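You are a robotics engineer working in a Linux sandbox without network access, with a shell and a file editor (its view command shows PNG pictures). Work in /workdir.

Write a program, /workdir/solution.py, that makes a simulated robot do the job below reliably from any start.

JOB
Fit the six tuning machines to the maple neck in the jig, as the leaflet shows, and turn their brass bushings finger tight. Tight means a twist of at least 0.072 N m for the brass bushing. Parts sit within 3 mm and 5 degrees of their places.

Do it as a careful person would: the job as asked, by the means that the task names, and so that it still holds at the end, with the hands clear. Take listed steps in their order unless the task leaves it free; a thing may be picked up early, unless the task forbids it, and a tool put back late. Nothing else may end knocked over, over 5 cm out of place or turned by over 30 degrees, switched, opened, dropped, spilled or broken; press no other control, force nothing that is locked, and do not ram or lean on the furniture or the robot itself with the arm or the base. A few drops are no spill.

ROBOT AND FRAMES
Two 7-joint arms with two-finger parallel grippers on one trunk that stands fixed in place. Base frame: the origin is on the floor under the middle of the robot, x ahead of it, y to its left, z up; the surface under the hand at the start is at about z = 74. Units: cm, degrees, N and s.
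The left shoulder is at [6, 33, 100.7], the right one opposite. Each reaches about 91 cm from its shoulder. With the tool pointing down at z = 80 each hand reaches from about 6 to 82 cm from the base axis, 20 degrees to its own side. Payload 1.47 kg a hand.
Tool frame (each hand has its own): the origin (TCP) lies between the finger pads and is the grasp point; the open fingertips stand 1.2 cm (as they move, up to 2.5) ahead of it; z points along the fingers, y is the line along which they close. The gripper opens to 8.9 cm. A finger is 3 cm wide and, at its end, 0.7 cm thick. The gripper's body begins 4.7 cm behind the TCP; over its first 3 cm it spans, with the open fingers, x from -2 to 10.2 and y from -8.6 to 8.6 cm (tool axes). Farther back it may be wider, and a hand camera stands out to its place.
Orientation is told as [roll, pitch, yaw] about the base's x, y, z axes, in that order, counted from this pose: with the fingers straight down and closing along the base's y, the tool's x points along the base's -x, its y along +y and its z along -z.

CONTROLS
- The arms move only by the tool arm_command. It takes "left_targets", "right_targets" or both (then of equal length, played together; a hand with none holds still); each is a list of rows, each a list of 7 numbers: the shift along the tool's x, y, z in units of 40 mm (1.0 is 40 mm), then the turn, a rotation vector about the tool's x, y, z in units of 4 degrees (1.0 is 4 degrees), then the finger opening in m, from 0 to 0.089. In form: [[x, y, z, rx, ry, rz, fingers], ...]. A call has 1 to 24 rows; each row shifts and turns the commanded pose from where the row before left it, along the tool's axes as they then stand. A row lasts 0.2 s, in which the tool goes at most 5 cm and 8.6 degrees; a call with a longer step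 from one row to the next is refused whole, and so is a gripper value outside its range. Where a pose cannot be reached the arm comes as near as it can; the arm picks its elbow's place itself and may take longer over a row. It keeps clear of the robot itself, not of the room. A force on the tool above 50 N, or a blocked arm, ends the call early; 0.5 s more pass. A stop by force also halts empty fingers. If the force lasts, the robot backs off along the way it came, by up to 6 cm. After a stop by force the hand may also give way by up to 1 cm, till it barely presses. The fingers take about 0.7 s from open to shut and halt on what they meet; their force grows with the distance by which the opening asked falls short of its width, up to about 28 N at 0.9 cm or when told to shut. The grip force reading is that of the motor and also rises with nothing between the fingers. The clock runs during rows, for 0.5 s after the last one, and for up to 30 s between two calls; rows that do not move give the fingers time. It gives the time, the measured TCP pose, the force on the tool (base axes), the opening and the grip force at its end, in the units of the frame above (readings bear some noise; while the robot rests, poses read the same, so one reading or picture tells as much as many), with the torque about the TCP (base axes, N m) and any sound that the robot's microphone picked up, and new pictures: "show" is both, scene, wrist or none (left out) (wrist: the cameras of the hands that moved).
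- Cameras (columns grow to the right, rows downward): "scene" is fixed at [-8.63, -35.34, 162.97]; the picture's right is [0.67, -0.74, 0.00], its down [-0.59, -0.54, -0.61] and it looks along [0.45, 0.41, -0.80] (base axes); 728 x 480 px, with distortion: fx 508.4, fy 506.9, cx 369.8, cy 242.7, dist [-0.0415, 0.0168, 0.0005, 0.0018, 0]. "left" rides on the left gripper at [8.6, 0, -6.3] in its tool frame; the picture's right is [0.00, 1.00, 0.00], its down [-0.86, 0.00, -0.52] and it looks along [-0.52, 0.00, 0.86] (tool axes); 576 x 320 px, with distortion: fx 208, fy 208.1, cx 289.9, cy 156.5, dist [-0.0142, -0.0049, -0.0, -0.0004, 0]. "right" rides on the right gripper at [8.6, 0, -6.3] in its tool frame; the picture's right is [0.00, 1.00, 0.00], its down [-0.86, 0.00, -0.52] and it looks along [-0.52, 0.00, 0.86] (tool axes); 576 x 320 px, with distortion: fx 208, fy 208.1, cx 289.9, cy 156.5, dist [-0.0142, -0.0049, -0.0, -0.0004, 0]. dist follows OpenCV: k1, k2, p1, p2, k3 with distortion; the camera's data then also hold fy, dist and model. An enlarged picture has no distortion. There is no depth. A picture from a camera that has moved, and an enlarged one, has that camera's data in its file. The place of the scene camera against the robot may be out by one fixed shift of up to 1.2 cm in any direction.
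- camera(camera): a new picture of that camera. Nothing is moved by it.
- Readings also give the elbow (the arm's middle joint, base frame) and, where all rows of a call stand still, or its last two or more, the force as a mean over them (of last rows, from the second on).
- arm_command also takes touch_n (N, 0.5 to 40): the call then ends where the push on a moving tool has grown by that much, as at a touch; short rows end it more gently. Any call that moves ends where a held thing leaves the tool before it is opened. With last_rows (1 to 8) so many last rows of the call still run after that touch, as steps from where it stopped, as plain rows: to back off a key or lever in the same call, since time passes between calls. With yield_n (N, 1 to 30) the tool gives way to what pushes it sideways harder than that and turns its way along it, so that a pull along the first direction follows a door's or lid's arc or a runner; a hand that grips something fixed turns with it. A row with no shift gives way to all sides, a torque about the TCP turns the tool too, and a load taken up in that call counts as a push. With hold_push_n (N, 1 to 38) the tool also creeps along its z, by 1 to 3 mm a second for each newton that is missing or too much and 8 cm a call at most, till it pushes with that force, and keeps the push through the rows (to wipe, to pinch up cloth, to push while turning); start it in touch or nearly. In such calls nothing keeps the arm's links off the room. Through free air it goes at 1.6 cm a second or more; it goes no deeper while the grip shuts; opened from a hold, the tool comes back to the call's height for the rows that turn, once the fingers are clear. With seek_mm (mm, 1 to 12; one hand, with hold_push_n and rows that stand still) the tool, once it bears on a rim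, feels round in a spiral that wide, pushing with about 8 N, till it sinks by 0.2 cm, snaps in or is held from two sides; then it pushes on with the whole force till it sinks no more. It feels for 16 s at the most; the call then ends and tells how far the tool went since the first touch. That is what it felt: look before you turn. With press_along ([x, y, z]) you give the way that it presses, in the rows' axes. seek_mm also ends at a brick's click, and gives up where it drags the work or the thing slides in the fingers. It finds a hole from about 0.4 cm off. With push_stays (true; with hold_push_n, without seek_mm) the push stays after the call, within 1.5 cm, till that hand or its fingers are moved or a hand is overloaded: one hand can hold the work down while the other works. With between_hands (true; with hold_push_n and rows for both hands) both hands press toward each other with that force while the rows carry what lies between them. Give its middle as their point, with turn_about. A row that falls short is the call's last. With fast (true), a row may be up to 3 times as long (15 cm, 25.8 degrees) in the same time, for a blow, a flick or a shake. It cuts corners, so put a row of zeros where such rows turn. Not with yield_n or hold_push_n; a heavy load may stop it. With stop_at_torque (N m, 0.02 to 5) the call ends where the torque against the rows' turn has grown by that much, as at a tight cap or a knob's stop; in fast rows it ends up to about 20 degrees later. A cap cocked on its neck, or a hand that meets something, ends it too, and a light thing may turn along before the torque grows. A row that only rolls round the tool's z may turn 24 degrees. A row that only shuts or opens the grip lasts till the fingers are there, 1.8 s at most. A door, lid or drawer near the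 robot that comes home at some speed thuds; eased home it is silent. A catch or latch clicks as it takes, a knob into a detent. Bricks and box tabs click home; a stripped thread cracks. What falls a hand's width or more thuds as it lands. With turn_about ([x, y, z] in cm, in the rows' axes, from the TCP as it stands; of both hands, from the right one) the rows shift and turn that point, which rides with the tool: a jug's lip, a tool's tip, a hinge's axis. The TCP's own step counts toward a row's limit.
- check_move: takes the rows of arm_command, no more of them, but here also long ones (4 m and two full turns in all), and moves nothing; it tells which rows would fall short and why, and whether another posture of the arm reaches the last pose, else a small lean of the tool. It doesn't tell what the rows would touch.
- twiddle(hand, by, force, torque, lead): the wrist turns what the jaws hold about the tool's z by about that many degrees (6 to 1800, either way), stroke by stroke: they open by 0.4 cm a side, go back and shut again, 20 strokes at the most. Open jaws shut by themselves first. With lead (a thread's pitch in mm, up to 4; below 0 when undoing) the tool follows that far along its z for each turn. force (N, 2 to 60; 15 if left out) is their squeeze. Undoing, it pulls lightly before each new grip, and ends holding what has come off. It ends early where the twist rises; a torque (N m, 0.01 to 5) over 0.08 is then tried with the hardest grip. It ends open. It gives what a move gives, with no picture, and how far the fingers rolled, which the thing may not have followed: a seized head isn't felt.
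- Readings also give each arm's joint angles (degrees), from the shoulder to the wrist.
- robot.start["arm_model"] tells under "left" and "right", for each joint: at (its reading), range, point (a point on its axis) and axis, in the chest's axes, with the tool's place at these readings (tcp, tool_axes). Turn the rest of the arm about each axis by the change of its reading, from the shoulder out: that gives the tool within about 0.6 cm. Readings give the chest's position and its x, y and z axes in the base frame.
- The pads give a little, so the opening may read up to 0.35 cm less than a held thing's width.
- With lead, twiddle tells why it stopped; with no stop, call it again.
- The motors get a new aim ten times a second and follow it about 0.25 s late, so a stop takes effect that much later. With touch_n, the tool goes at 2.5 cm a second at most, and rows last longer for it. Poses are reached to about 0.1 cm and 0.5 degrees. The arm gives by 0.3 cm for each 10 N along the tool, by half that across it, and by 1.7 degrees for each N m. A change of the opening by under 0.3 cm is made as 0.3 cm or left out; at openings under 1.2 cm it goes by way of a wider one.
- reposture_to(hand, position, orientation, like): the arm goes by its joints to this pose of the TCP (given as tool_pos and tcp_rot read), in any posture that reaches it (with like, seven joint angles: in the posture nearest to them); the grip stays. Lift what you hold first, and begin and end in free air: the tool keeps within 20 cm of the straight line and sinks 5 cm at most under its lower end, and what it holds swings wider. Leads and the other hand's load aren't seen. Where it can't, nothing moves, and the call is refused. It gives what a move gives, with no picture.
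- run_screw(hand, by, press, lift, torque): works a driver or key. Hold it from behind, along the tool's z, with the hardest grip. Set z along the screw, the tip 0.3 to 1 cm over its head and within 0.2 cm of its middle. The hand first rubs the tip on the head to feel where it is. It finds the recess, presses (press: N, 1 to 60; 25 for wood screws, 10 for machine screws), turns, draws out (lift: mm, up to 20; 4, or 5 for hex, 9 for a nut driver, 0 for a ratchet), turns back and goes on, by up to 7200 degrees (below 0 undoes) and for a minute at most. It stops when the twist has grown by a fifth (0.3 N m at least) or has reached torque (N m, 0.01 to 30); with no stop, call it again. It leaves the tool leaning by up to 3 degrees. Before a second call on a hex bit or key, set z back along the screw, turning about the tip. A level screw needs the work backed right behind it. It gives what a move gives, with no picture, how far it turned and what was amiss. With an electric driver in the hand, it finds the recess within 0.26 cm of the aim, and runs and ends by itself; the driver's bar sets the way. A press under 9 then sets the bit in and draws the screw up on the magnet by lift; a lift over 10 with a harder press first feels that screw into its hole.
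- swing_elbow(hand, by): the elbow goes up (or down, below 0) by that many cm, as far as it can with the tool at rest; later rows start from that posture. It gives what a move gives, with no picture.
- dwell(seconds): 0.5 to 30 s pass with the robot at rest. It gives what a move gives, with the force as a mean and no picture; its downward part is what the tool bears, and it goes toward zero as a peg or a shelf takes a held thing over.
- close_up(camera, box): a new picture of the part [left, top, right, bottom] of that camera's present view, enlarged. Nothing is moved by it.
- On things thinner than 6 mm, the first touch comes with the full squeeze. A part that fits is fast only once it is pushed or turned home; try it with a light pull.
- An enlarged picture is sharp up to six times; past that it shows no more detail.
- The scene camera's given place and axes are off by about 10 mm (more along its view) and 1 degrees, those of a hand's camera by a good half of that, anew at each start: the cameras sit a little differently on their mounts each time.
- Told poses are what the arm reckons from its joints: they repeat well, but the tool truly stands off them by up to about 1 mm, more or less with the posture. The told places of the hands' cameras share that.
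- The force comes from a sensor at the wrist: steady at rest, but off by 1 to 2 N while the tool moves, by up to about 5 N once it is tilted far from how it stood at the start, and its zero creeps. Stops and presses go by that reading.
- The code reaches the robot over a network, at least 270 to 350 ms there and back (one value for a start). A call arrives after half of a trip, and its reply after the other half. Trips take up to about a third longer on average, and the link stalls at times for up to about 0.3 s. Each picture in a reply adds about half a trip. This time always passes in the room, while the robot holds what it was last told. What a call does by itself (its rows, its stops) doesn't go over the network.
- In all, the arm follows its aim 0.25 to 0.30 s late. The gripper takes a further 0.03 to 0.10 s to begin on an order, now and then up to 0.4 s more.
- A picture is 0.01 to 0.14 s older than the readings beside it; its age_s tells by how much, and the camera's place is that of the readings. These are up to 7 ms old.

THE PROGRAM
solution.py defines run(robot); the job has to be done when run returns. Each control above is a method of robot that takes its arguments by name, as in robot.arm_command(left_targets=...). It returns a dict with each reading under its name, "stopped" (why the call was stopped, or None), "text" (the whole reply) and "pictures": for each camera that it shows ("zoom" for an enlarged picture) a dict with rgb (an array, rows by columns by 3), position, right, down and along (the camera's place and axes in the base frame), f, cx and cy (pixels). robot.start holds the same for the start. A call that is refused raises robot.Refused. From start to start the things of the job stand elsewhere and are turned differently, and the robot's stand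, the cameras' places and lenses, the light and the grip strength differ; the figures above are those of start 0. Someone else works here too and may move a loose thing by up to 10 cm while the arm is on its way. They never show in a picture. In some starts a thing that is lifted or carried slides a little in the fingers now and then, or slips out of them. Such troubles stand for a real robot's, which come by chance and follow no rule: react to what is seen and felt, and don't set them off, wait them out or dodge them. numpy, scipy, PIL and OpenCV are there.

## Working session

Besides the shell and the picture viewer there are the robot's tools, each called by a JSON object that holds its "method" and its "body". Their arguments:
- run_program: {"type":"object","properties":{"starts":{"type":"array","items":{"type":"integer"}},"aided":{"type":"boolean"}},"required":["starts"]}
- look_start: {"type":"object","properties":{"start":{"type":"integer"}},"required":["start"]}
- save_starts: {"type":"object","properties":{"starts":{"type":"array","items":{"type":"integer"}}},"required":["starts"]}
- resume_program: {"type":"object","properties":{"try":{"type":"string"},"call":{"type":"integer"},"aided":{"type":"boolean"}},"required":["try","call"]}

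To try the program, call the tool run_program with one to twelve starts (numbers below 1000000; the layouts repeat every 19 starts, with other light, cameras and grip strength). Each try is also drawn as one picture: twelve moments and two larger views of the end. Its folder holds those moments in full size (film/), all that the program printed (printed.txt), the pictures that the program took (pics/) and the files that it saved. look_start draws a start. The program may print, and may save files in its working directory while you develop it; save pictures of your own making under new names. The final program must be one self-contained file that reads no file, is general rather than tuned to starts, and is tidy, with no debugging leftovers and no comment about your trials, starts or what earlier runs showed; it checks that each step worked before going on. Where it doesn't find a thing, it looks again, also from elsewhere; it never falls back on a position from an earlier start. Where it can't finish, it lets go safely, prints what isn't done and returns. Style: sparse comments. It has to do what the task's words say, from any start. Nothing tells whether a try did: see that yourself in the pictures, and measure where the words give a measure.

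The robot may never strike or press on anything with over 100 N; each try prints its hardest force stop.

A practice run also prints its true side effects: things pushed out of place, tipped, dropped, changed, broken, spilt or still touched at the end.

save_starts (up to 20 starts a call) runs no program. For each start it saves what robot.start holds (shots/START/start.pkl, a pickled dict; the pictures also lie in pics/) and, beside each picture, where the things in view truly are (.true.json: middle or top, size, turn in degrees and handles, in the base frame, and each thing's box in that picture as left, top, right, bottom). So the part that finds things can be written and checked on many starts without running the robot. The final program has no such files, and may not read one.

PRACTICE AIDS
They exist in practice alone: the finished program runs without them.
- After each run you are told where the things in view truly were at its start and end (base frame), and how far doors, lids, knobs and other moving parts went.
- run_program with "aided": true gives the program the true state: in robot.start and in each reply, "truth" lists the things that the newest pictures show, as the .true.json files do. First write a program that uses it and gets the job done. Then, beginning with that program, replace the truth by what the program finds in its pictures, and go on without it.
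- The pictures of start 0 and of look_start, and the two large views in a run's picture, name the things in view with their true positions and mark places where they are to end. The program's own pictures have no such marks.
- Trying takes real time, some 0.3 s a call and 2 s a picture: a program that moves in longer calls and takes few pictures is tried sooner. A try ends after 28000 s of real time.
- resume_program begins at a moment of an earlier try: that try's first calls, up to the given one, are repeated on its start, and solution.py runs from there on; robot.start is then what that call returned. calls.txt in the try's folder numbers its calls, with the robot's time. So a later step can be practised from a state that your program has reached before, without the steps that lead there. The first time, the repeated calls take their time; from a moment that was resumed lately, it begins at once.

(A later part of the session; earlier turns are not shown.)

```bash
cd /workdir && wc -l src/*.py dev/*.py && cat dev/build.sh && cat src/a_base.py src/b_shapes.py
```

```text
   105 src/a_base.py
    71 src/b_shapes.py
   294 src/c_view.py
    31 src/d_jig.py
   129 src/e_room.py
   306 src/f_arm.py
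    39 src/g_neck.py
   224 src/g_parts.py
   163 src/j_scout.py
   185 src/k_handle.py
   311 src/l_job.py
    50 dev/c1.py
    26 dev/c2.py
    17 dev/data.py
    16 dev/e1.py
    43 dev/e2.py
    68 dev/e3.py
    25 dev/e4.py
    35 dev/e5.py
    20 dev/e6.py
    12 dev/e7.py
    10 dev/e8.py
     3 dev/ed.py
    27 dev/layouts.py
    86 dev/lib.py
    14 dev/m1.py
    59 dev/m2.py
    11 dev/m3.py
    70 dev/m4.py
    27 dev/m5.py
    23 dev/m6.py
    28 dev/mock.py
    15 dev/mont.py
    25 dev/show.py
  1858 dev/sol.py
    90 dev/spy.py
    14 dev/t1.py
    19 dev/t10.py
    27 dev/t11.py
    18 dev/t12.py
    16 dev/t13.py
    20 dev/t14.py
    19 dev/t2.py
    12 dev/t3.py
    30 dev/t4.py
    28 dev/t5.py
    18 dev/t6.py
     7 dev/t7.py
    24 dev/t8.py
     9 dev/t9.py
    36 dev/vis.py
  4813 total
#!/bin/bash
# usage: build.sh [extra dev files appended]
cd /workdir; cat src/*.py > dev/sol.py; cat dev/sol.py "$@" > solution.py
"""Fit six tuning machines to a guitar neck in its jig and turn their bushings finger tight.

Lengths are in cm and angles in degrees. Poses are 4 x 4 matrices in the base frame.
"""
import collections
import contextlib
import itertools

import cv2
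import numpy as np
from numpy.linalg import inv, norm
from scipy import ndimage
from scipy.spatial import ConvexHull
from scipy.spatial.transform import Rotation

TABLE = 74.0
UP = np.array([0.0, 0.0, 1.0])
FINGERS_DOWN = np.diag([-1.0, 1.0, -1.0, 1.0])


class Trouble(Exception):
    """A step did not work out."""


class NoWay(Trouble):
    """An arm cannot get to where it is wanted."""


class Stuck(Exception):
    """The job cannot go on."""


# ---------------------------------------------------------------- poses

def shift(x, y=0.0, z=0.0):
    T = np.eye(4)
    T[:3, 3] = x if np.ndim(x) else (x, y, z)
    return T


def turn(x, y=0.0, z=0.0):
    T = np.eye(4)
    T[:3, :3] = cv2.Rodrigues(np.radians(np.array(x if np.ndim(x) else (x, y, z), float)))[0]
    return T


def yawed(angle):
    return turn(0, 0, angle)


def nudge(six):
    return shift(six[:3]) @ turn(six[3:6])


def carry(T, points):
    return np.asarray(points, float) @ T[:3, :3].T + T[:3, 3]


def spot(T):
    return T[:3, 3].copy()


def attitude(T):
    return shift(-T[:3, 3]) @ T


def rotvec(T):
    return Rotation.from_matrix(T[:3, :3]).as_rotvec(degrees=True)


def unit(v):
    return v / np.maximum(norm(v, axis=-1, keepdims=True), 1e-9)


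def bearing(v):
    return float(np.degrees(np.arctan2(v[1], v[0])))


def heading(angle):
    return np.array([np.cos(np.radians(angle)), np.sin(np.radians(angle)), 0.0])


def wrap(angle, period=360.0):
    return (angle + period / 2) % period - period / 2


def tilt(T):
    return float(np.degrees(np.arccos(np.clip(T[2, 2], -1, 1))))


def swing(a, b):
    """The shortest turn that takes direction a to direction b."""
    axis = np.cross(a, b)
    return turn(unit(axis) * np.degrees(np.arctan2(norm(axis), np.dot(a, b))))


def grid(*axes):
    return np.array(list(itertools.product(*axes)), float)


def tool_pose(point, yaw, pitch=0.0):
    """A positive pitch raises the camera's side of the hand."""
    return shift(point) @ yawed(yaw) @ turn(0, pitch, 0) @ FINGERS_DOWN


# ---------------------------------------------------------------- shapes of the things

def at_height(outline, z):
    return np.c_[outline, np.full(len(outline), z)]


def ring(radius, z, n=20):
    angles = np.arange(n) * 2 * np.pi / n
    return at_height(radius * np.c_[np.cos(angles), np.sin(angles)], z)


def prism(outline, low, high):
    return np.vstack([at_height(outline[:, :2], low), at_height(outline[:, :2], high)])


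def mirrored(half):
    half = np.array(half, float)
    return np.vstack([half, half[::-1] * (-1, 1)])


def rectangle(x0, x1, y0, y1):
    return np.array([[x0, y0], [x1, y0], [x1, y1], [x0, y1]], float)


# Jig: origin on the table under the middle of the pockets, x toward the leaflet, y toward the heel.
FLOOR, CHAMFER, PLATE_TOP, BED = 2.4, 2.88, 3.0, 3.6
PLATE = rectangle(-7.5, 7.5, -7.0, 6.8)
POSTS = [(side * 2.1, y) for side in (1, -1) for y in (3.8, 0.0, -3.8)]
POCKET = np.array([[-1.04, -1.045], [1.44, -1.045], [1.44, -0.848], [2.107, -0.848], [2.107, -1.697],
                   [4.245, -1.697], [4.245, 0.893], [2.107, 0.893], [2.107, 0.044], [1.44, 0.044],
                   [1.44, 1.045], [-1.04, 1.045]])
POCKETS = [POCKET * np.sign(x) + (x, y) for x, y in POSTS]
SEATS = [shift(x, y, FLOOR) @ yawed(-90 * np.sign(x)) for x, y in POSTS]
JIG = [prism(PLATE, 0, PLATE_TOP), prism(rectangle(-4.6, 4.6, 6, 51), 0, 1.2),
       prism(rectangle(-4.3, 4.3, 43, 50), 0, BED), prism(rectangle(-3.8, 3.8, 46.1, 47.3), 0, 7.7)]

# Leaflet: origin under the middle of its lower edge, x toward its back.
SHEET = np.array([[0, -21, 0], [0, 21, 0], [13.4, 21, 26.5], [13.4, -21, 26.5]], float)
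LEAFLET = [np.vstack([SHEET, at_height(rectangle(13.4, 19.3, -21, 21), 0), SHEET + (0.6, 0, 0)])]

# Tuning machine: origin under the post, y toward the key.
POST_TOP = 3.8
CASE = mirrored([[0.665, -0.91], [0.9, -0.675], [0.9, 1.055], [0.665, 1.29]])
KEY_OUTLINE = mirrored([[0.52, 2.29], [1.095, 2.87], [1.02, 3.72], [0.78, 3.97]]) + (0.39, 0)
KEY = np.vstack([prism(KEY_OUTLINE, 0.44, 0.7),
                 prism((KEY_OUTLINE - (0.39, 3.2)) * 0.88 + (0.39, 3.2), 0.29, 0.85)])
CHROME = [prism(CASE * 1.08, 0, 1.2),
          prism(ring(0.3, 0, 10), 1.2, POST_TOP),
          ring(0.22, 0, 8)[:, [0, 2, 1]].repeat(2, 0) + np.tile([[0.39, 1.3, 0.6], [0.39, 2.3, 0.6]], (8, 1))]

# Bushing: origin in the end of the shank, z toward the hexagon, x toward one of its corners.
FLANGE_FOOT, FLANGE_TOP, BUSHING_TOP, FLATS, PITCH = 0.84, 1.0, 1.5, 1.2, 0.1
HEXAGON = ring(0.697, BUSHING_TOP, 6)
BRASS = [prism(ring(0.43, 0), 0, FLANGE_FOOT), prism(ring(0.777, 0, 28), FLANGE_FOOT, FLANGE_TOP),
         prism(HEXAGON, FLANGE_TOP, BUSHING_TOP)]

# Neck: origin under the middle of the holes, y toward the heel.
HEAD_TOP, BOARD_TOP, NECK_END, BALANCE = 1.4, 2.5, 49.8, 23.3
HEAD = mirrored([[1.4, -6.89], [3.6, -5.79], [3.3, 5.79], [2.27, 8.11]])
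BOARD = mirrored([[2.15, 8.4], [2.7, NECK_END]])
HOLE = ring(0.537, HEAD_TOP, 10)
NECK = [prism(HEAD, 0, HEAD_TOP), prism(BOARD * (1.02, 1), 0, BOARD_TOP + 0.2)]

PEG_BOARD = 1.0

# The hand behind its fingers, as (low corner, high corner) in the tool frame.
HAND = np.array([[(-2.2, -5.3, -8), (2.2, 5.3, -4.7)], [(-4, -5.3, -16), (4, 5.3, -7.2)],
                 [(-6, -2.2, -12), (-2, 2.2, -7.4)], [(7.6, -2.4, -9.6), (10.8, 2.4, -5.6)],
                 [(8, -2.4, -9.6), (12.2, 2.4, -6.8)], [(3, -1.5, -13), (9, 1.5, -8)],
                 [(-4.6, -4.6, -30), (4.6, 4.6, -14)]], float)
```

```bash
cd /workdir && cat src/c_view.py src/d_jig.py
```

```text
# ---------------------------------------------------------------- pictures

CAMERA = (8.6, 0, -6.3)


def fingertip(opening):
    """How far the fingertips stand ahead of the TCP."""
    return float(np.interp(opening, [0, 0.6, 2, 3.5, 5, 7, 8.9], [2.42, 2.46, 2.5, 2.42, 2.25, 1.85, 1.2]))


def finger_boxes(opening):
    """(low corner, high corner) of the parts of both fingers, in the tool frame."""
    half, tip = opening / 2, fingertip(opening)
    one = [((-1.5, half, tip - 6), (1.5, half + 0.7, tip)),
           ((-1.5, half, tip - 6), (1.5, half + 1.45, tip - 2.4)),
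           ((-1.9, half + 0.3, tip - 9), (1.9, half + 4.1, tip - 5.0))]
    other = [((a[0], -b[1], a[2]), (b[0], -a[1], b[2])) for a, b in one]
    return np.array(one + other)


def camera_pose(picture):
    u, _, vt = np.linalg.svd(np.stack([picture["right"], picture["down"], picture["along"]], 1))
    T = shift(picture["position"])
    T[:3, :3] = u @ vt
    return T


class View:
    """A picture from a hand camera, with the place it was taken from."""

    def __init__(self, picture, eye, opening):
        self.picture, self.eye, self.opening = picture, eye, opening
        self.rgb = picture["rgb"].astype(np.float32)
        self.told = shift(-eye.offset) @ camera_pose(picture)
        self.tool = self.told @ inv(eye.mount)

    @property
    def camera(self):
        return self.told @ nudge(self.eye.error)

    def pixels(self, local):
        p = self.picture
        depth = np.maximum(local[..., 2], 0.5)
        x, y = local[..., 0] / depth, local[..., 1] / depth
        if "dist" in p:
            k1, k2, p1, p2, k3 = p["dist"]
            r2 = np.minimum(x * x + y * y, 3.5)
            gain = 1 + r2 * (k1 + r2 * (k2 + r2 * k3))
            x, y = (x * gain + 2 * p1 * x * y + p2 * (r2 + 2 * x * x),
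                    y * gain + 2 * p2 * x * y + p1 * (r2 + 2 * y * y))
        return np.stack([p["cx"] + p["f"] * x, p["cy"] + p.get("fy", p["f"]) * y], -1)

    def project(self, points):
        return self.pixels(carry(inv(self.camera), points))

    def ray(self, pixel):
        p, local = self.picture, np.array([0.0, 0.0, 1.0])
        for _ in range(6):
            local[:2] += (pixel - self.pixels(local)) / p["f"]
        return self.camera[:3, :3] @ unit(local)

    def scale(self, point):
        """Pixels for each cm at that point."""
        return self.picture["f"] / max(carry(inv(self.camera), point)[2], 1.0)

    def shows(self, points, margin=0.1):
        """Which of the points lie in the picture and not behind a finger."""
        uv = self.project(points)
        rows, columns = self.rgb.shape[:2]
        seen = (uv[..., 0] > 2) & (uv[..., 0] < columns - 3) & (uv[..., 1] > 2) & (uv[..., 1] < rows - 3)
        start = carry(inv(self.tool), spot(self.camera))
        way = carry(inv(self.tool), points) - start + 1e-9
        for low, high in finger_boxes(self.opening):
            a, b = (low - margin - start) / way, (high + margin - start) / way
            enter, leave = np.minimum(a, b).max(-1), np.maximum(a, b).min(-1)
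            seen &= ~((enter < leave) & (enter < 1))
        return seen

    def sample(self, points, image=None):
        uv = self.project(points).astype(np.float32)
        return cv2.remap(self.rgb if image is None else image, uv[..., 0], uv[..., 1], cv2.INTER_LINEAR,
                         borderMode=cv2.BORDER_REPLICATE)


class Eye:
    """A hand camera: its told mount in the tool frame, and how far the true one is from that."""

    def __init__(self, picture, tool):
        self.lens = {key: value for key, value in picture.items() if key != "rgb"}
        self.rows, self.columns = picture["rgb"].shape[:2]
        self.mount = shift(CAMERA) @ attitude(inv(tool) @ camera_pose(picture))
        self.offset = picture["position"] - carry(tool, CAMERA)
        self.error = np.zeros(6)
        self.table = None

    def compare(self, picture, tool):
        """Keep a running mean of how far the told places of camera and tool disagree."""
        self.offset = 0.8 * self.offset + 0.2 * (picture["position"] - carry(tool, CAMERA))

    def box(self, tool, point, width):
        """The part of the picture that spans that width around a point."""
        x, y, depth = carry(inv(tool @ self.mount @ nudge(self.error)), point)
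        size = np.array([self.columns, self.rows])
        half = size / 2 * np.clip(width * self.lens["f"] / depth / self.columns, 1 / 6, 1)
        middle = np.array([self.lens["cx"], self.lens["cy"]]) + self.lens["f"] * np.array([x, y]) / depth
        middle = np.clip(middle, half, size - half)
        return [int(round(v)) for v in (*(middle - half), *(middle + half))]


class Chart:
    """A grid of cells on the xy plane of a pose; rows run along its x."""

    def __init__(self, T, xs, ys, cell):
        self.T, self.cell, self.corner = T, cell, np.array([xs[0], ys[0]], float)
        x, y = np.meshgrid(np.arange(xs[0], xs[1], cell), np.arange(ys[0], ys[1], cell), indexing="ij")
        self.local = np.stack([x, y, 0 * x], -1)
        self.points = carry(T, self.local)
        self.shape = x.shape

    def point(self, row, column):
        return carry(self.T, np.r_[self.corner + self.cell * np.array([row, column]), 0])

    def fill(self, outline, value=1.0, image=None):
        image = np.zeros(self.shape, np.float32) if image is None else image
        corners = ((np.asarray(outline)[:, :2] - self.corner) / self.cell)[:, ::-1]
        return cv2.fillPoly(image, [np.round(corners * 16).astype(np.int32)], value, shift=4)


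def blur(image, sigma):
    return cv2.GaussianBlur(image, (0, 0), sigma)


def chroma(rgb):
    """log(green / red) and log(green / blue); a colour cast only offsets them."""
    logs = np.log(rgb + 8.0)
    return np.stack([logs[..., 1] - logs[..., 0], logs[..., 1] - logs[..., 2]], -1)


def best_match(view, chart, image, draw, angles, radius, screens=()):
    """Where a drawn pattern best correlates with a view laid on the chart: (score, pose)."""
    laid = view.sample(chart.points, image)
    seen = view.shows(chart.points, 0.5).astype(np.float32)
    for solid in screens:
        seen[solid.hides(chart.points - 1.5 * UP, spot(view.camera), 0.3)] = 0
    if seen.sum() < 100:
        return 0.0, None
    laid = (laid - laid[seen > 0].mean()) * seen
    stamp = Chart(np.eye(4), (-radius, radius + 1e-6), (-radius, radius + 1e-6), chart.cell)

    def correlate(a, b):
        return cv2.filter2D(a, -1, b, borderType=cv2.BORDER_CONSTANT)

    best = (0.0, None)
    for angle in angles:
        pattern, area = draw(stamp, yawed(angle))
        pattern = blur(pattern, 1.0) * area
        count = np.maximum(correlate(seen, area), 1)
        s, t = correlate(laid, area), correlate(seen, pattern)
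        spread = (np.maximum(correlate(laid ** 2, area) - s * s / count, 0.003 * count)
                  * np.maximum(correlate(seen, pattern ** 2) - t * t / count, 0.003 * count))
        score = (correlate(laid, pattern) - s * t / count) / np.sqrt(spread) * np.sqrt(count / area.sum())
        row, column = np.unravel_index(score.argmax(), score.shape)
        if score[row, column] > best[0]:
            best = (float(score[row, column]), shift(chart.point(row, column)) @ attitude(chart.T) @ yawed(angle))
    return best


# ---------------------------------------------------------------- fitting outlines to edges

ANY_EDGE, LIGHT_INSIDE, DARK_INSIDE, RED_INSIDE, RED_OUTSIDE, YELLOW_INSIDE = range(6)


def marks_on(loop, kind, spacing, inset=0.0):
    """Rows of (point, tangent, inward direction, kind of edge) along a closed loop."""
    loop = np.asarray(loop, float)
    ahead = np.roll(loop, -1, 0)
    axis = unit(np.cross(loop - loop.mean(0), ahead - loop.mean(0)).sum(0))
    rows, run = [], 0.0
    for a, b in zip(loop, ahead):
        length = norm(b - a) - 2 * inset
        count = int((run + length) / spacing) - int(run / spacing) if length > 0 else 0
        run += max(length, 0)
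        along = unit(b - a)
        for k in range(count):
            rows.append(np.r_[a + along * (inset + length * (k + 0.5) / count), along, np.cross(axis, along), kind])
    return np.array(rows).reshape(-1, 10)


def flatten(points, eye):
    """Points as seen from the eye, on a plane square to the line of sight."""
    look = unit(points.mean(0) - eye) if points.ndim > 1 else unit(points - eye)
    local = (points - eye) @ swing(UP, look)[:3, :3]
    return (local[:, :2] / local[:, 2:]).astype(np.float32)


def silhouette(solid, eye):
    return solid[cv2.convexHull(flatten(solid, eye) * 1000, returnPoints=False)[:, 0]]


def covered(points, solid, eye, margin=0.03):
    """Which points appear inside the outline of a convex solid, or within the margin of it."""
    flat = flatten(np.vstack([solid, points]), eye) * float(norm(solid.mean(0) - eye))
    hull = cv2.convexHull(flat[:len(solid)])
    return np.array([cv2.pointPolygonTest(hull, (float(u), float(v)), True) > -margin
                     for u, v in flat[len(solid):]], bool)


def find_edges(view, T, marks, reach):
    """For each mark in view: its point, the nearby edge's pixel, the normal there and whether there is one."""
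    points = carry(T, marks[:, :3])
    seen = view.shows(points)
    marks, points = marks[seen], points[seen]
    if len(marks) == 0:
        return np.zeros((0, 3)), np.zeros((0, 2)), np.zeros((0, 2)), np.zeros(0, bool)
    uv = view.project(points)
    tangent = unit(view.project(points + 0.01 * marks[:, 3:6] @ T[:3, :3].T) - uv)
    inward = view.project(points + 0.01 * marks[:, 6:9] @ T[:3, :3].T) - uv
    normal = np.c_[-tangent[:, 1], tangent[:, 0]]
    normal *= np.where((normal * inward).sum(1) < 0, -1, 1)[:, None]
    span = max(reach * view.scale(points.mean(0)), 2.0)
    steps = np.arange(-np.ceil(span) - 2, np.ceil(span) + 2.1, 0.5)
    lines = uv[:, None] + normal[:, None] * steps[None, :, None]
    profile = 0
    for side in (-1, 0, 1):
        q = (lines + side * tangent[:, None]).astype(np.float32)
        profile = profile + cv2.remap(view.rgb, q[..., 0], q[..., 1], cv2.INTER_CUBIC,
                                      borderMode=cv2.BORDER_REPLICATE) / 3
    slope = 2 * ndimage.gaussian_filter1d(profile, 1.6, axis=1, order=1)
    level = profile.mean(1, keepdims=True) + 8
    yellow = (slope[..., 1] / level[..., 1] - slope[..., 2] / level[..., 2]) * level[..., 1]
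    strengths = np.stack([norm(slope, axis=2) / 1.5, slope.mean(2), -slope.mean(2), slope[..., 0], -slope[..., 0], yellow])
    strength = strengths[marks[:, 9].astype(int), np.arange(len(marks))]
    peak = (strength >= np.roll(strength, 1, 1)) & (strength >= np.roll(strength, -1, 1)) & (abs(steps) <= span)
    worth = np.where(peak, np.sqrt(np.maximum(strength, 0)) * np.exp(-0.5 * (steps / span) ** 2), 0)
    at = np.clip(worth.argmax(1), 1, len(steps) - 2)
    before, top, after = (strength[np.arange(len(marks)), at + k] for k in (-1, 0, 1))
    offset = steps[at] + 0.5 * np.clip(0.5 * (before - after) / np.minimum(before - 2 * top + after, -1e-6), -1, 1)
    found = (worth.max(1) > 0) & (top > 1.2 + 0.012 * profile.mean((1, 2)))
    return marks[:, :3], uv + normal * offset[:, None], normal, found


def fit(views, marks_of, T, slack, reaches, about=(0, 0, 0), eye=None, axes=np.eye(4), screens=()):
    """Move a thing's pose until its marks lie on edges in all views: (pose, share of marks that do).

    slack says how far it may shift along and turn about the axes; with eye, the camera's mount is fitted too.
    """
    pivot = shift(carry(T, about)) @ attitude(axes)
    relative = inv(pivot) @ T
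    slack = np.r_[slack, [0.6] * 6 if eye else []]
    values = np.r_[np.zeros(6), eye.error if eye else []]

    def moved(x):
        return pivot @ nudge(x) @ relative

    def edges(view, pose, reach):
        camera = spot(view.camera)
        marks = marks_of(carry(inv(pose), camera))
        for solid in screens:
            marks = marks[~solid.hides(carry(pose, marks[:, :3]), camera, solid.margin)]
        return find_edges(view, pose, marks, reach)

    def misses(x, found):
        pose = moved(x)
        if eye:
            eye.error = x[6:]
        return np.concatenate([((view.project(carry(pose, points)) - edge) * normal).sum(1)[ok]
                               for view, (points, edge, normal, ok) in zip(views, found)])

    share = 0.0
    scale = np.mean([view.scale(spot(pivot)) for view in views])
    for reach in reaches:
        found = [edges(view, moved(values), reach) for view in views]
        for _ in range(4):
            miss = misses(values, found)
            if len(miss) < 12:
                return T, 0.0
            weight = 1 / (1 + (miss / max(0.5, reach * scale / 3)) ** 2)
            slopes = np.stack([(misses(values + 1e-3 * step, found) - miss) / 1e-3 for step in np.eye(len(values))], 1)
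            weighted = slopes.T * weight / max(1.0, reach * scale / 3) ** 2
            values = values - np.linalg.solve(weighted @ slopes + np.diag(1 / slack ** 2),
                                              weighted @ miss + values / slack ** 2)
        share = (abs(misses(values, found)) < max(1.0, 0.04 * scale)).sum() / sum(len(f[3]) for f in found)
    return moved(values), float(share)


def best_fit(views, marks_of, starts, *arguments, **options):
    return max((fit(views, marks_of, T, *arguments, **options) for T in starts), key=lambda found: found[1])


def nearby(T, view):
    """The pose, and the same a little nearer to the camera and farther from it."""
    return [shift(step * unit((spot(view.camera) - spot(T)) * (1, 1, 0))) @ T for step in (0, -0.15, 0.15)]


# ---------------------------------------------------------------- the jig

POCKET_MARKS = np.vstack([marks_on(at_height(p, FLOOR), RED_INSIDE, 0.35, 0.3) for p in POCKETS])
PLATE_MARKS = marks_on(at_height(PLATE, CHAMFER), RED_OUTSIDE, 0.4, 0.5)


def jig_marks(eye):
    """A pocket's floor ends at the foot of a wall that faces the camera, else at the top of the wall."""
    marks = POCKET_MARKS.copy()
    facing = (unit(eye - marks[:, :3]) * marks[:, 6:9]).sum(1)
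    marks[facing < 0, 2] = CHAMFER
    rim = PLATE_MARKS[((eye - PLATE_MARKS[:, :3]) * PLATE_MARKS[:, 6:9]).sum(1) > 0]
    return np.vstack([marks[(facing > 0) | (facing < -0.15)], rim])


def draw_jig(stamp, T):
    def outline(points):
        return carry(T, at_height(points, 0))

    pattern = 1 - stamp.fill(outline(PLATE))
    for pocket in POCKETS:
        stamp.fill(outline(pocket), 1.0, pattern)
    return pattern, stamp.fill(outline(PLATE * 1.12))


def find_jig(view, around, radius):
    chart = Chart(shift(around[0], around[1], TABLE + 2.7), (-radius, radius), (-radius, radius), 0.2)
    score, T = best_match(view, chart, np.log(view.rgb[..., 0] + 15), draw_jig, np.arange(-16, 17, 4), 11.4)
    return score, None if T is None else shift(0, 0, -2.7) @ T
```

```bash
cd /workdir && cat src/e_room.py src/f_arm.py
```

```text
# ---------------------------------------------------------------- the room

class Solid:
    """A convex obstacle, with the distance to keep from it."""

    def __init__(self, points, margin=0.0):
        hull = ConvexHull(points)
        self.corners, self.margin = points[hull.vertices], margin
        planes = np.unique(hull.equations.round(4), axis=0)
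        self.normals, self.offsets = planes[:, :3], planes[:, 3]

    def distance(self, points):
        return (points @ self.normals.T + self.offsets).max(-1)

    def hides(self, points, eye, margin=0.0):
        """Which points lie in the solid or behind it."""
        rate = (points - eye) @ self.normals.T + 1e-9
        crossing = (margin - eye @ self.normals.T - self.offsets) / rate
        enter = np.where(rate < 0, crossing, 0).max(-1)
        return enter < np.where(rate > 0, crossing, 1).min(-1).clip(max=1)


def solids_of(shape, T, margin=0.0):
    return [Solid(carry(T, points), margin) for points in shape]


def clearance(poses, boxes, solids):
    """For each tool pose, how far at least the boxes that ride on it stay from the solids."""
    poses = np.asarray(poses)
    axes, places = poses[:, :3, :3], poses[:, :3, 3]
    middle, half = boxes.mean(1), (boxes[:, 1] - boxes[:, 0]) / 2
    least = np.full(len(poses), 9.0)
    for solid in solids:
        local = (solid.corners - places[:, None]) @ axes
        by_box = np.maximum(boxes[:, 0] - local.max(1)[:, None], local.min(1)[:, None] - boxes[:, 1]).max(-1)
        normals = solid.normals @ axes
        offsets = places @ solid.normals.T + solid.offsets
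        by_solid = (normals @ middle.T - abs(normals) @ half.T + offsets[..., None]).max(1)
        least = np.minimum(least, np.maximum(by_box, by_solid).min(1) - solid.margin)
    return least


def table_colour(view, jig):
    """The chroma of the table, which is the reddest thing around the jig."""
    points = carry(jig, at_height(grid(np.arange(-20, 8, 0.5), np.arange(-30, 25, 0.5)), 0))
    colours = chroma(view.sample(points[None], blur(view.rgb, 1)))[0][view.shows(points, 0.8)]
    return np.median(colours[colours[:, 0] < np.percentile(colours[:, 0], 15) + 0.15], 0)


def tint(view, smooth=0.8):
    """The picture's chroma, counted from the table's."""
    return chroma(blur(view.rgb, smooth)) - view.eye.table


def like_table(tints):
    return (tints[..., 0] < 0.3) & (abs(tints[..., 1]) < 0.2)


def find_table(views, jig):
    """The table's edges in the jig's frame: (near, far, right, left)."""
    chart = Chart(jig, (-45, 50), (-90, 110), 0.5)
    bare = sum(view.shows(chart.points, 1.0) & like_table(view.sample(chart.points, tint(view))) for view in views)
    labels, _ = ndimage.label(ndimage.binary_opening(bare > 0, iterations=3))
    sizes = np.bincount(labels.ravel())
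    sizes[0] = 0
    cells = chart.local[(sizes > 0.1 * sizes.max())[labels]]
    return tuple(np.percentile(cells[:, :2], [0.3, 99.7], axis=0).T.ravel())


SHEET_MARKS = marks_on(SHEET, LIGHT_INSIDE, 1.2, 1.0)
SHEET_MARKS = SHEET_MARKS[SHEET_MARKS[:, 2] < 14]


def find_leaflet(views, jig):
    """The pose behind the jig at which the sheet's border is lightest against what lies outside it."""
    places = grid(np.arange(5, 22, 0.7), np.arange(-25, 45, 0.8), [0])
    plate = Solid(carry(jig, JIG[0]))
    best = (0.0, None)
    for angle in np.arange(-15, 16, 2.5):
        score = 0
        for view in views:
            light = np.log(blur(view.rgb[..., 2], 0.7) + 20).astype(np.float32)
            inner, outer = (carry(jig, places[:, None] + carry(yawed(angle), SHEET_MARKS[::2, :3]
                                                               + side * SHEET_MARKS[::2, 6:9])) for side in (0.5, -0.7))
            seen = view.shows(inner, 0.8) & ~plate.hides(outer, spot(view.camera))
            score = score + (np.clip(view.sample(inner, light) - view.sample(outer, light), -0.3, 0.6) * seen).sum(1)
        if score.max() > best[0]:
            best = (score.max(), jig @ shift(places[score.argmax()]) @ yawed(angle))
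    return best


class Room:
    """What is known of the table and the things on it."""

    def __init__(self):
        self.jig = self.leaflet = self.neck = self.edges = None
        self.parts, self.clutter, self.columns = [], [], []

    def furniture(self):
        """The jig, and the leaflet and the wall with room to spare."""
        if self.jig is None:
            return []
        solids = solids_of(JIG, self.jig)
        if self.leaflet is not None:
            solids += solids_of(LEAFLET, self.leaflet, 1.0)
        if self.edges is not None:
            far = self.edges[1]
            solids += solids_of([prism(rectangle(far, far + 50, -200, 200), -50, 150)], self.jig)
        return solids

    def solids(self, but=None):
        things = [thing for thing in self.parts + [self.neck] if thing is not None and thing is not but]
        return self.furniture() + self.columns + self.clutter + [solid for thing in things for solid in thing.solids]

    def fitted(self, kind=None):
        return [part for part in self.parts if part.place is not None and kind in (None, part.kind)]

    def loose(self, kind=None, score=0.0):
        return [part for part in self.parts if part.place is None and kind in (None, part.kind) and part.score >= score]

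    def table(self):
        return solids_of([prism(rectangle(-200, 200, -200, 200), -5, 0)], self.jig, -0.2)

    def on_table(self, points, margin=0.0):
        near, far, right, left = self.edges
        x, y, _ = np.moveaxis(carry(inv(self.jig), points), -1, 0)
        return (x > near + margin) & (x < far - margin) & (y > right + margin) & (y < left - margin)


# ---------------------------------------------------------------- the arms

UPPER_ARM, FOREARM, FLANGE, TIP = 29.8, 35.1, (0, 0, -24.7), 2.48


def held_at(point, yaw, pitch=0.0, along=0.0, depth=0.0):
    """The tool pose that has the point between its pads, that far along them and from their tips."""
    return tool_pose(point, yaw, pitch) @ shift(-along, 0, depth - TIP)


def tool_angles(T):
    """Yaw, pitch and roll of a tool pose."""
    return Rotation.from_matrix((T @ FINGERS_DOWN)[:3, :3]).as_euler("ZYX", degrees=True)


def halfway(A, B):
    step = inv(A) @ B
    return A @ shift(spot(step) / 2) @ turn(rotvec(step) / 2)


def raised(T, z):
    return shift(0, 0, z - T[2, 3]) @ T


class Arm:
    """One arm with its gripper and camera."""

    def __init__(self, robot, name, room):
        self.robot, self.name, self.room = robot, name, room
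        self.reading = robot.start
        self.aim = self.pose
        self.opening = min(self.read("grip_width"), 8.9)
        self.shoulder = np.add(robot.start["chest position"], robot.start["arm_model"][name]["point"][0])
        self.side = np.sign(self.shoulder[1])
        self.eye = Eye(robot.start["pictures"][name], self.pose)
        self.first_view = View(robot.start["pictures"][name], self.eye, self.opening)
        self.held = self.grip = self.origin = self.jig = None
        self.cramped = False
        room.columns += solids_of([prism(ring(8, 0, 8), -50, 8)], shift(self.shoulder))

    def read(self, key):
        return self.reading[f"{self.name}_{key}"]

    @property
    def pose(self):
        T = shift(self.read("tool_pos"))
        T[:3, :3] = Rotation.from_euler("xyz", self.read("tcp_rot"), degrees=True).as_matrix()
        return T @ FINGERS_DOWN

    def boxes(self, opening=None):
        """The hand and what it holds, in the tool frame."""
        load = [carry(self.grip, solid) for solid in self.held.kind.shape] if self.held else []
        return np.array([*finger_boxes(self.read("grip_width") if opening is None else opening), *HAND,
                         *([solid.min(0), solid.max(0)] for solid in load)])

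    def forearm(self, T):
        """With the elbow up: the distance from shoulder to wrist, the forearm's direction and the elbow's axis."""
        flange, axis = carry(T, FLANGE) - self.shoulder, T[:3, 2]
        wrist = flange - 7.6 * unit(flange - (flange @ axis) * axis)
        stretch, hinge = norm(wrist), heading(bearing(flange) + 90)
        dip = np.degrees(np.arccos(min((FOREARM ** 2 + stretch ** 2 - UPPER_ARM ** 2) / (2 * FOREARM * stretch), 1)))
        return stretch, carry(turn(hinge * (dip + 12.75)), unit(wrist)), hinge

    def wrist(self, T):
        """How far the last joint is from the middle of its range, where the camera faces away from the shoulder."""
        angle = bearing(self.forearm(T)[1] @ T[:3, :3])
        joint = self.side * self.read("joint angles")[6]
        return angle if abs(angle) < 155 else joint + wrap(angle - joint)

    def slack(self, T):
        """About how many cm of reach are left at this pose: outward, inward, or till the wrist flips over."""
        stretch, forearm, hinge = self.forearm(T)
        bend = np.cross(forearm, T[:3, 2]) @ hinge
        return min(64.6 - stretch, stretch - 13.8, norm((carry(T, FLANGE) - self.shoulder)[:2]) - 15, 20 * (bend - 0.2))

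    def reaches(self, T, spare=0.3, twist=150):
        return self.slack(T) > spare and abs(self.wrist(T)) < twist

    def strain(self, T):
        """A cost for going to this pose, which grows near the ends of the arm's reach."""
        wrist = self.wrist(T)
        return abs(wrist - self.wrist(self.aim)) / 40 + 0.3 * max(abs(wrist) - 110, 0) + 6 * max(2.5 - self.slack(T), 0)

    def course(self, A, B, step=4.0):
        """Poses from A to B, turning the way that the wrist can."""
        a, b = tool_angles(A), tool_angles(B)
        sweep = wrap(bearing(spot(B) - self.shoulder) - bearing(spot(A) - self.shoulder))
        guess = a[0] + self.wrist(B) - self.wrist(A) + sweep
        b[0] = guess + wrap(b[0] - guess)
        count = int(max(norm(spot(B) - spot(A)) / step, norm(b - a) / min(8.0, 4 * step))) + 1
        poses = []
        for share in np.arange(1, count + 1) / count:
            yaw, pitch, roll = a + share * (b - a)
            poses.append(tool_pose(spot(A) + share * (spot(B) - spot(A)), yaw, pitch) @ turn(-roll, 0, 0))
        return poses

    def note(self, reply, aim=None):
        """Rows go on from the commanded pose, which lies between the last aim and the measured pose."""
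        self.reading = reply
        near = aim is not None and not reply["stopped"] and norm(spot(aim) - spot(self.pose)) < 0.4
        self.aim = halfway(self.pose, aim) if near else self.pose
        return reply["stopped"]

    def send(self, poses, **options):
        steps = [inv(a) @ b for a, b in zip([self.aim] + poses, poses)]
        rows = [[*map(float, np.r_[spot(step), rotvec(step)].round(5) / 4), self.opening / 100] for step in steps]
        return self.note(self.robot.arm_command(**{f"{self.name}_targets": rows}, **options), poses[-1])

    def follow(self, poses, **options):
        """Pass through the poses; returns why the arm stopped early, if it did."""
        for first in range(0, len(poses), 24):
            chunk = poses[first:first + 24]
            stopped = self.send(chunk, **options)
            if stopped:
                return stopped
            if norm(spot(self.pose) - spot(chunk[-1])) > 0.7 or norm(rotvec(inv(self.pose) @ chunk[-1])) > 4:
                self.cramped = True
                return "it fell short"
        return None

    def glide(self, *stops, step=4.0, **options):
        poses, last = [], self.aim
        for stop in stops:
            poses += self.course(last, stop, step)
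            last = stop
        return self.follow(poses, **options)

    def move(self, *stops, step=4.0):
        stopped = self.glide(*stops, step=step)
        if self.held and not self.holds_on():
            raise Trouble(f"the {self.held.kind.name} slipped out of the fingers")
        if stopped:
            raise Trouble(f"the {self.name} arm did not get where it was sent ({stopped})")

    def fingers(self, opening):
        self.opening = opening
        self.follow([self.aim])
        return self.read("grip_width")

    def lifted(self, T, z):
        """The pose at that height, or as near below it as the arm reaches."""
        while z > T[2, 3] + 1 and self.slack(raised(T, z)) < 0.3:
            z -= 1
        return raised(T, z)

    def drawn_in(self, T, reach, z):
        way = (carry(T, FLANGE) - self.shoulder) * (1, 1, 0)
        return shift(unit(way) * min(reach - norm(way), 0)) @ raised(T, z)

    def routes(self, T):
        """Ways to T over the things: straight, drawn toward the shoulder, or by a place in the open."""
        A = self.aim
        low, high = sorted((A[2, 3], T[2, 3]))
        yield [A, T]
        for heights in ([high, low, high + 2, high + 5], TABLE + np.array([11, 14, 18, 23]), [TABLE + 32]):
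            middles = [(z, []) for z in heights]
            middles += [(z, [self.drawn_in(end, reach, z) for end in (A, T)])
                        for reach in (55, 45, 36, 29) for z in heights]
            middles += [(z, [shift(x, y, z) @ attitude(end) for end in (A, T)])
                        for x in (38, 32, 28, 25) for y in (0, (A[1, 3] + T[1, 3]) / 2) for z in heights]
            for z, middle in middles:
                if all(abs(self.wrist(P) - self.wrist(end)) < 90 and self.reaches(P, 0, 158) for P, end in zip(middle, (A, T))):
                    yield [self.lifted(A, z), *middle, self.lifted(T, z)]

    def way_to(self, T):
        solids, boxes = self.room.solids(self.held), self.boxes(max(self.opening, self.read("grip_width")))
        above = [shift(0, 0, 12) @ end for end in (self.aim, T)]
        enough = min(1.0, clearance(above, boxes, solids).min() - 0.1)
        least = min(0, self.slack(self.aim) - 0.1)
        for stops in self.routes(T):
            poses = [P for a, b in zip(stops, stops[1:]) for P in [a] + self.course(a, b, 2.0)]
            if clearance(poses, boxes, solids).min() > enough and all(self.slack(P) > least for P in poses):
                return [P for P in stops if not np.allclose(P, self.aim) and not np.allclose(P, T)] + [T]
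        return None

    def rest_pose(self, x, y, wrist=0):
        place = np.array([x, y * self.side, TABLE + 29])
        return tool_pose(place, bearing(place - self.shoulder) + 180 + wrist)

    def reposture(self, T):
        """Go to a pose in the open by the joints, with the elbow upright."""
        like = [-self.side * bearing(spot(T) - self.shoulder), -30, 0, 140, 0, 70, self.side * self.wrist(T)]
        with contextlib.suppress(self.robot.Refused):
            self.note(self.robot.reposture_to(hand=self.name, position=spot(T).tolist(), like=list(map(float, like)),
                                              orientation=tool_angles(T)[::-1].tolist()), T)
            self.cramped = False

    def straighten(self):
        """Rows let the joints wander toward their ends; when they have, start afresh."""
        _, _, elbow, _, twist, bend, _ = self.read("joint angles")
        if self.cramped or abs(elbow) > 50 or abs(twist) > 95 or bend < 0:
            if self.held is None or self.held.kind is not Neck:
                T = self.rest_pose(34, 22, np.clip(self.wrist(self.aim), -110, 110))
                if self.glide(*(self.way_to(T) or [self.lifted(self.aim, T[2, 3])])):
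                    self.glide(raised(self.aim, max(self.aim[2, 3], TABLE + 20)))
                if self.pose[2, 3] > TABLE + 17:
                    self.reposture(T)

    def travel(self, T, step=4.0):
        self.straighten()
        stops = self.way_to(T)
        if stops is None:
            raise NoWay(f"no free way for the {self.name} arm")
        self.move(*stops, step=step)

    def park(self):
        T = self.rest_pose(28, 45)
        if norm(spot(self.pose) - spot(T)) > 1:
            self.travel(T)
            if abs(self.read("joint angles")[2]) > 15:
                self.reposture(T)

    def leeway(self, poses, opening, solids):
        """For each pose, the room around the open hand as it comes straight down; below 0 if out of reach."""
        poses, boxes = np.array(poses), np.vstack([finger_boxes(opening), HAND])
        rooms = np.min([clearance(shift(0, 0, z) @ poses, boxes, solids) for z in (0, 2, 4, 6)], 0)
        reached = [room > 0 and self.reaches(T) and self.reaches(shift(0, 0, 6) @ T) for room, T in zip(rooms, poses)]
        return np.where(reached, rooms, -1.0)

    def fits(self, poses, opening, solids):
        return self.leeway(poses, opening, solids).max() > 0.25

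    def feel(self, T, force, step):
        """Move toward T; returns whether the hand touched something on the way."""
        stopped = self.glide(T, step=step, touch_n=force)
        if stopped and "force" not in stopped:
            raise Trouble(f"the {self.name} arm stopped ({stopped})")
        return bool(stopped)

    def touch(self, T, doubt):
        """The height of a surface that the fingertips meet within that distance of this pose."""
        self.move(shift(0, 0, doubt) @ T, step=1.5)
        if not self.feel(shift(0, 0, -doubt) @ T, 3, 0.12):
            raise Trouble(f"the {self.name} hand feels nothing where it should")
        return self.pose[2, 3] - TIP

    def rise(self, height):
        self.move(shift(0, 0, height) @ self.aim, step=2.0)

    def roll(self, opening, angle, then=(), **options):
        """Set the fingers, then turn about the tool's axis alone; returns why the arm stopped early, if it did."""
        self.opening = opening
        angles = np.linspace(0, angle, int(abs(angle) / 23.5) + 2)
        return self.send([self.aim @ yawed(a) for a in angles] + list(then), **options)

    def twist(self, torque):
        """Turn the thing between the fingers by up to a sixth; returns whether it bore that torque."""
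        reply = self.robot.twiddle(hand=self.name, by=60, force=15, torque=torque, lead=10 * PITCH)
        self.note(reply)
        return "rose to the torque" in reply["text"]

    def holds_on(self):
        low, high = self.held.kind.widths
        return low < self.read("grip_width") < high

    def grasp(self, part, handle):
        """Shut the fingers on a part, which draws its handle to the middle between them."""
        self.fingers(0)
        grip = inv(self.pose) @ part.pose
        self.held, self.grip, self.origin = part, shift(0, -carry(grip, handle)[1], 0) @ grip, self.pose
        if not self.holds_on():
            self.release(part.kind.opening)
            raise Trouble(f"the fingers missed the {part.kind.name}")

    def release(self, opening):
        """Let go; the part is taken to stay where it was held."""
        part, self.held = self.held, None
        if part:
            part.put(self.pose @ self.grip)
        self.fingers(opening)

    def snap(self, point=None, width=None):
        """A picture, enlarged to span that width around the point."""
        if point is None:
            picture = self.robot.camera(camera=self.name)["pictures"][self.name]
        else:
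            picture = self.robot.close_up(camera=self.name, box=self.eye.box(self.pose, point, width))["pictures"]["zoom"]
        self.eye.compare(picture, self.pose)
        return View(picture, self.eye, self.read("grip_width"))

    def viewpoints(self, point, distance, yaw, pitch, aside):
        """Free poses that give a clear sight of the point, those nearest to the wish first."""
        camera = self.eye.mount @ nudge(self.eye.error)
        wishes = sorted(grid(np.arange(-165, 181, 15), (0, 12, -12, 24, -24, 36), (0, 4, 9, 16)),
                        key=lambda w: abs(w[0]) / 2 + abs(w[1]) + 3 * w[2])
        poses = [tool_pose(point, yaw + dyaw, pitch + dpitch) @ shift(-carry(camera, (aside, 0, distance + farther)))
                 for dyaw, dpitch, farther in wishes if -25 <= pitch + dpitch <= 50]
        poses = [T for T in poses if self.reaches(T, 1.0) and carry(T, (0, 0, 2.5))[2] > TABLE + 3]
        solids = self.room.solids(self.held)
        screens = [solid for solid in self.room.furniture() if solid.distance(point) > 0.05]
        for first in range(0, len(poses), 40):
            batch = poses[first:first + 40]
            for T, room in zip(batch, clearance(batch, self.boxes(), solids)):
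                if room > 1.2 and not any(solid.hides(point, spot(T @ camera)) for solid in screens):
                    yield T

    def look(self, point, distance, yaw, pitch, width, aside=0):
        self.straighten()
        for T in itertools.islice(self.viewpoints(point, distance, yaw, pitch, aside), 8):
            stops = self.way_to(T)
            if stops:
                self.move(*stops)
                return self.snap(point, width)
        raise NoWay(f"the {self.name} hand has no view of the place")
```

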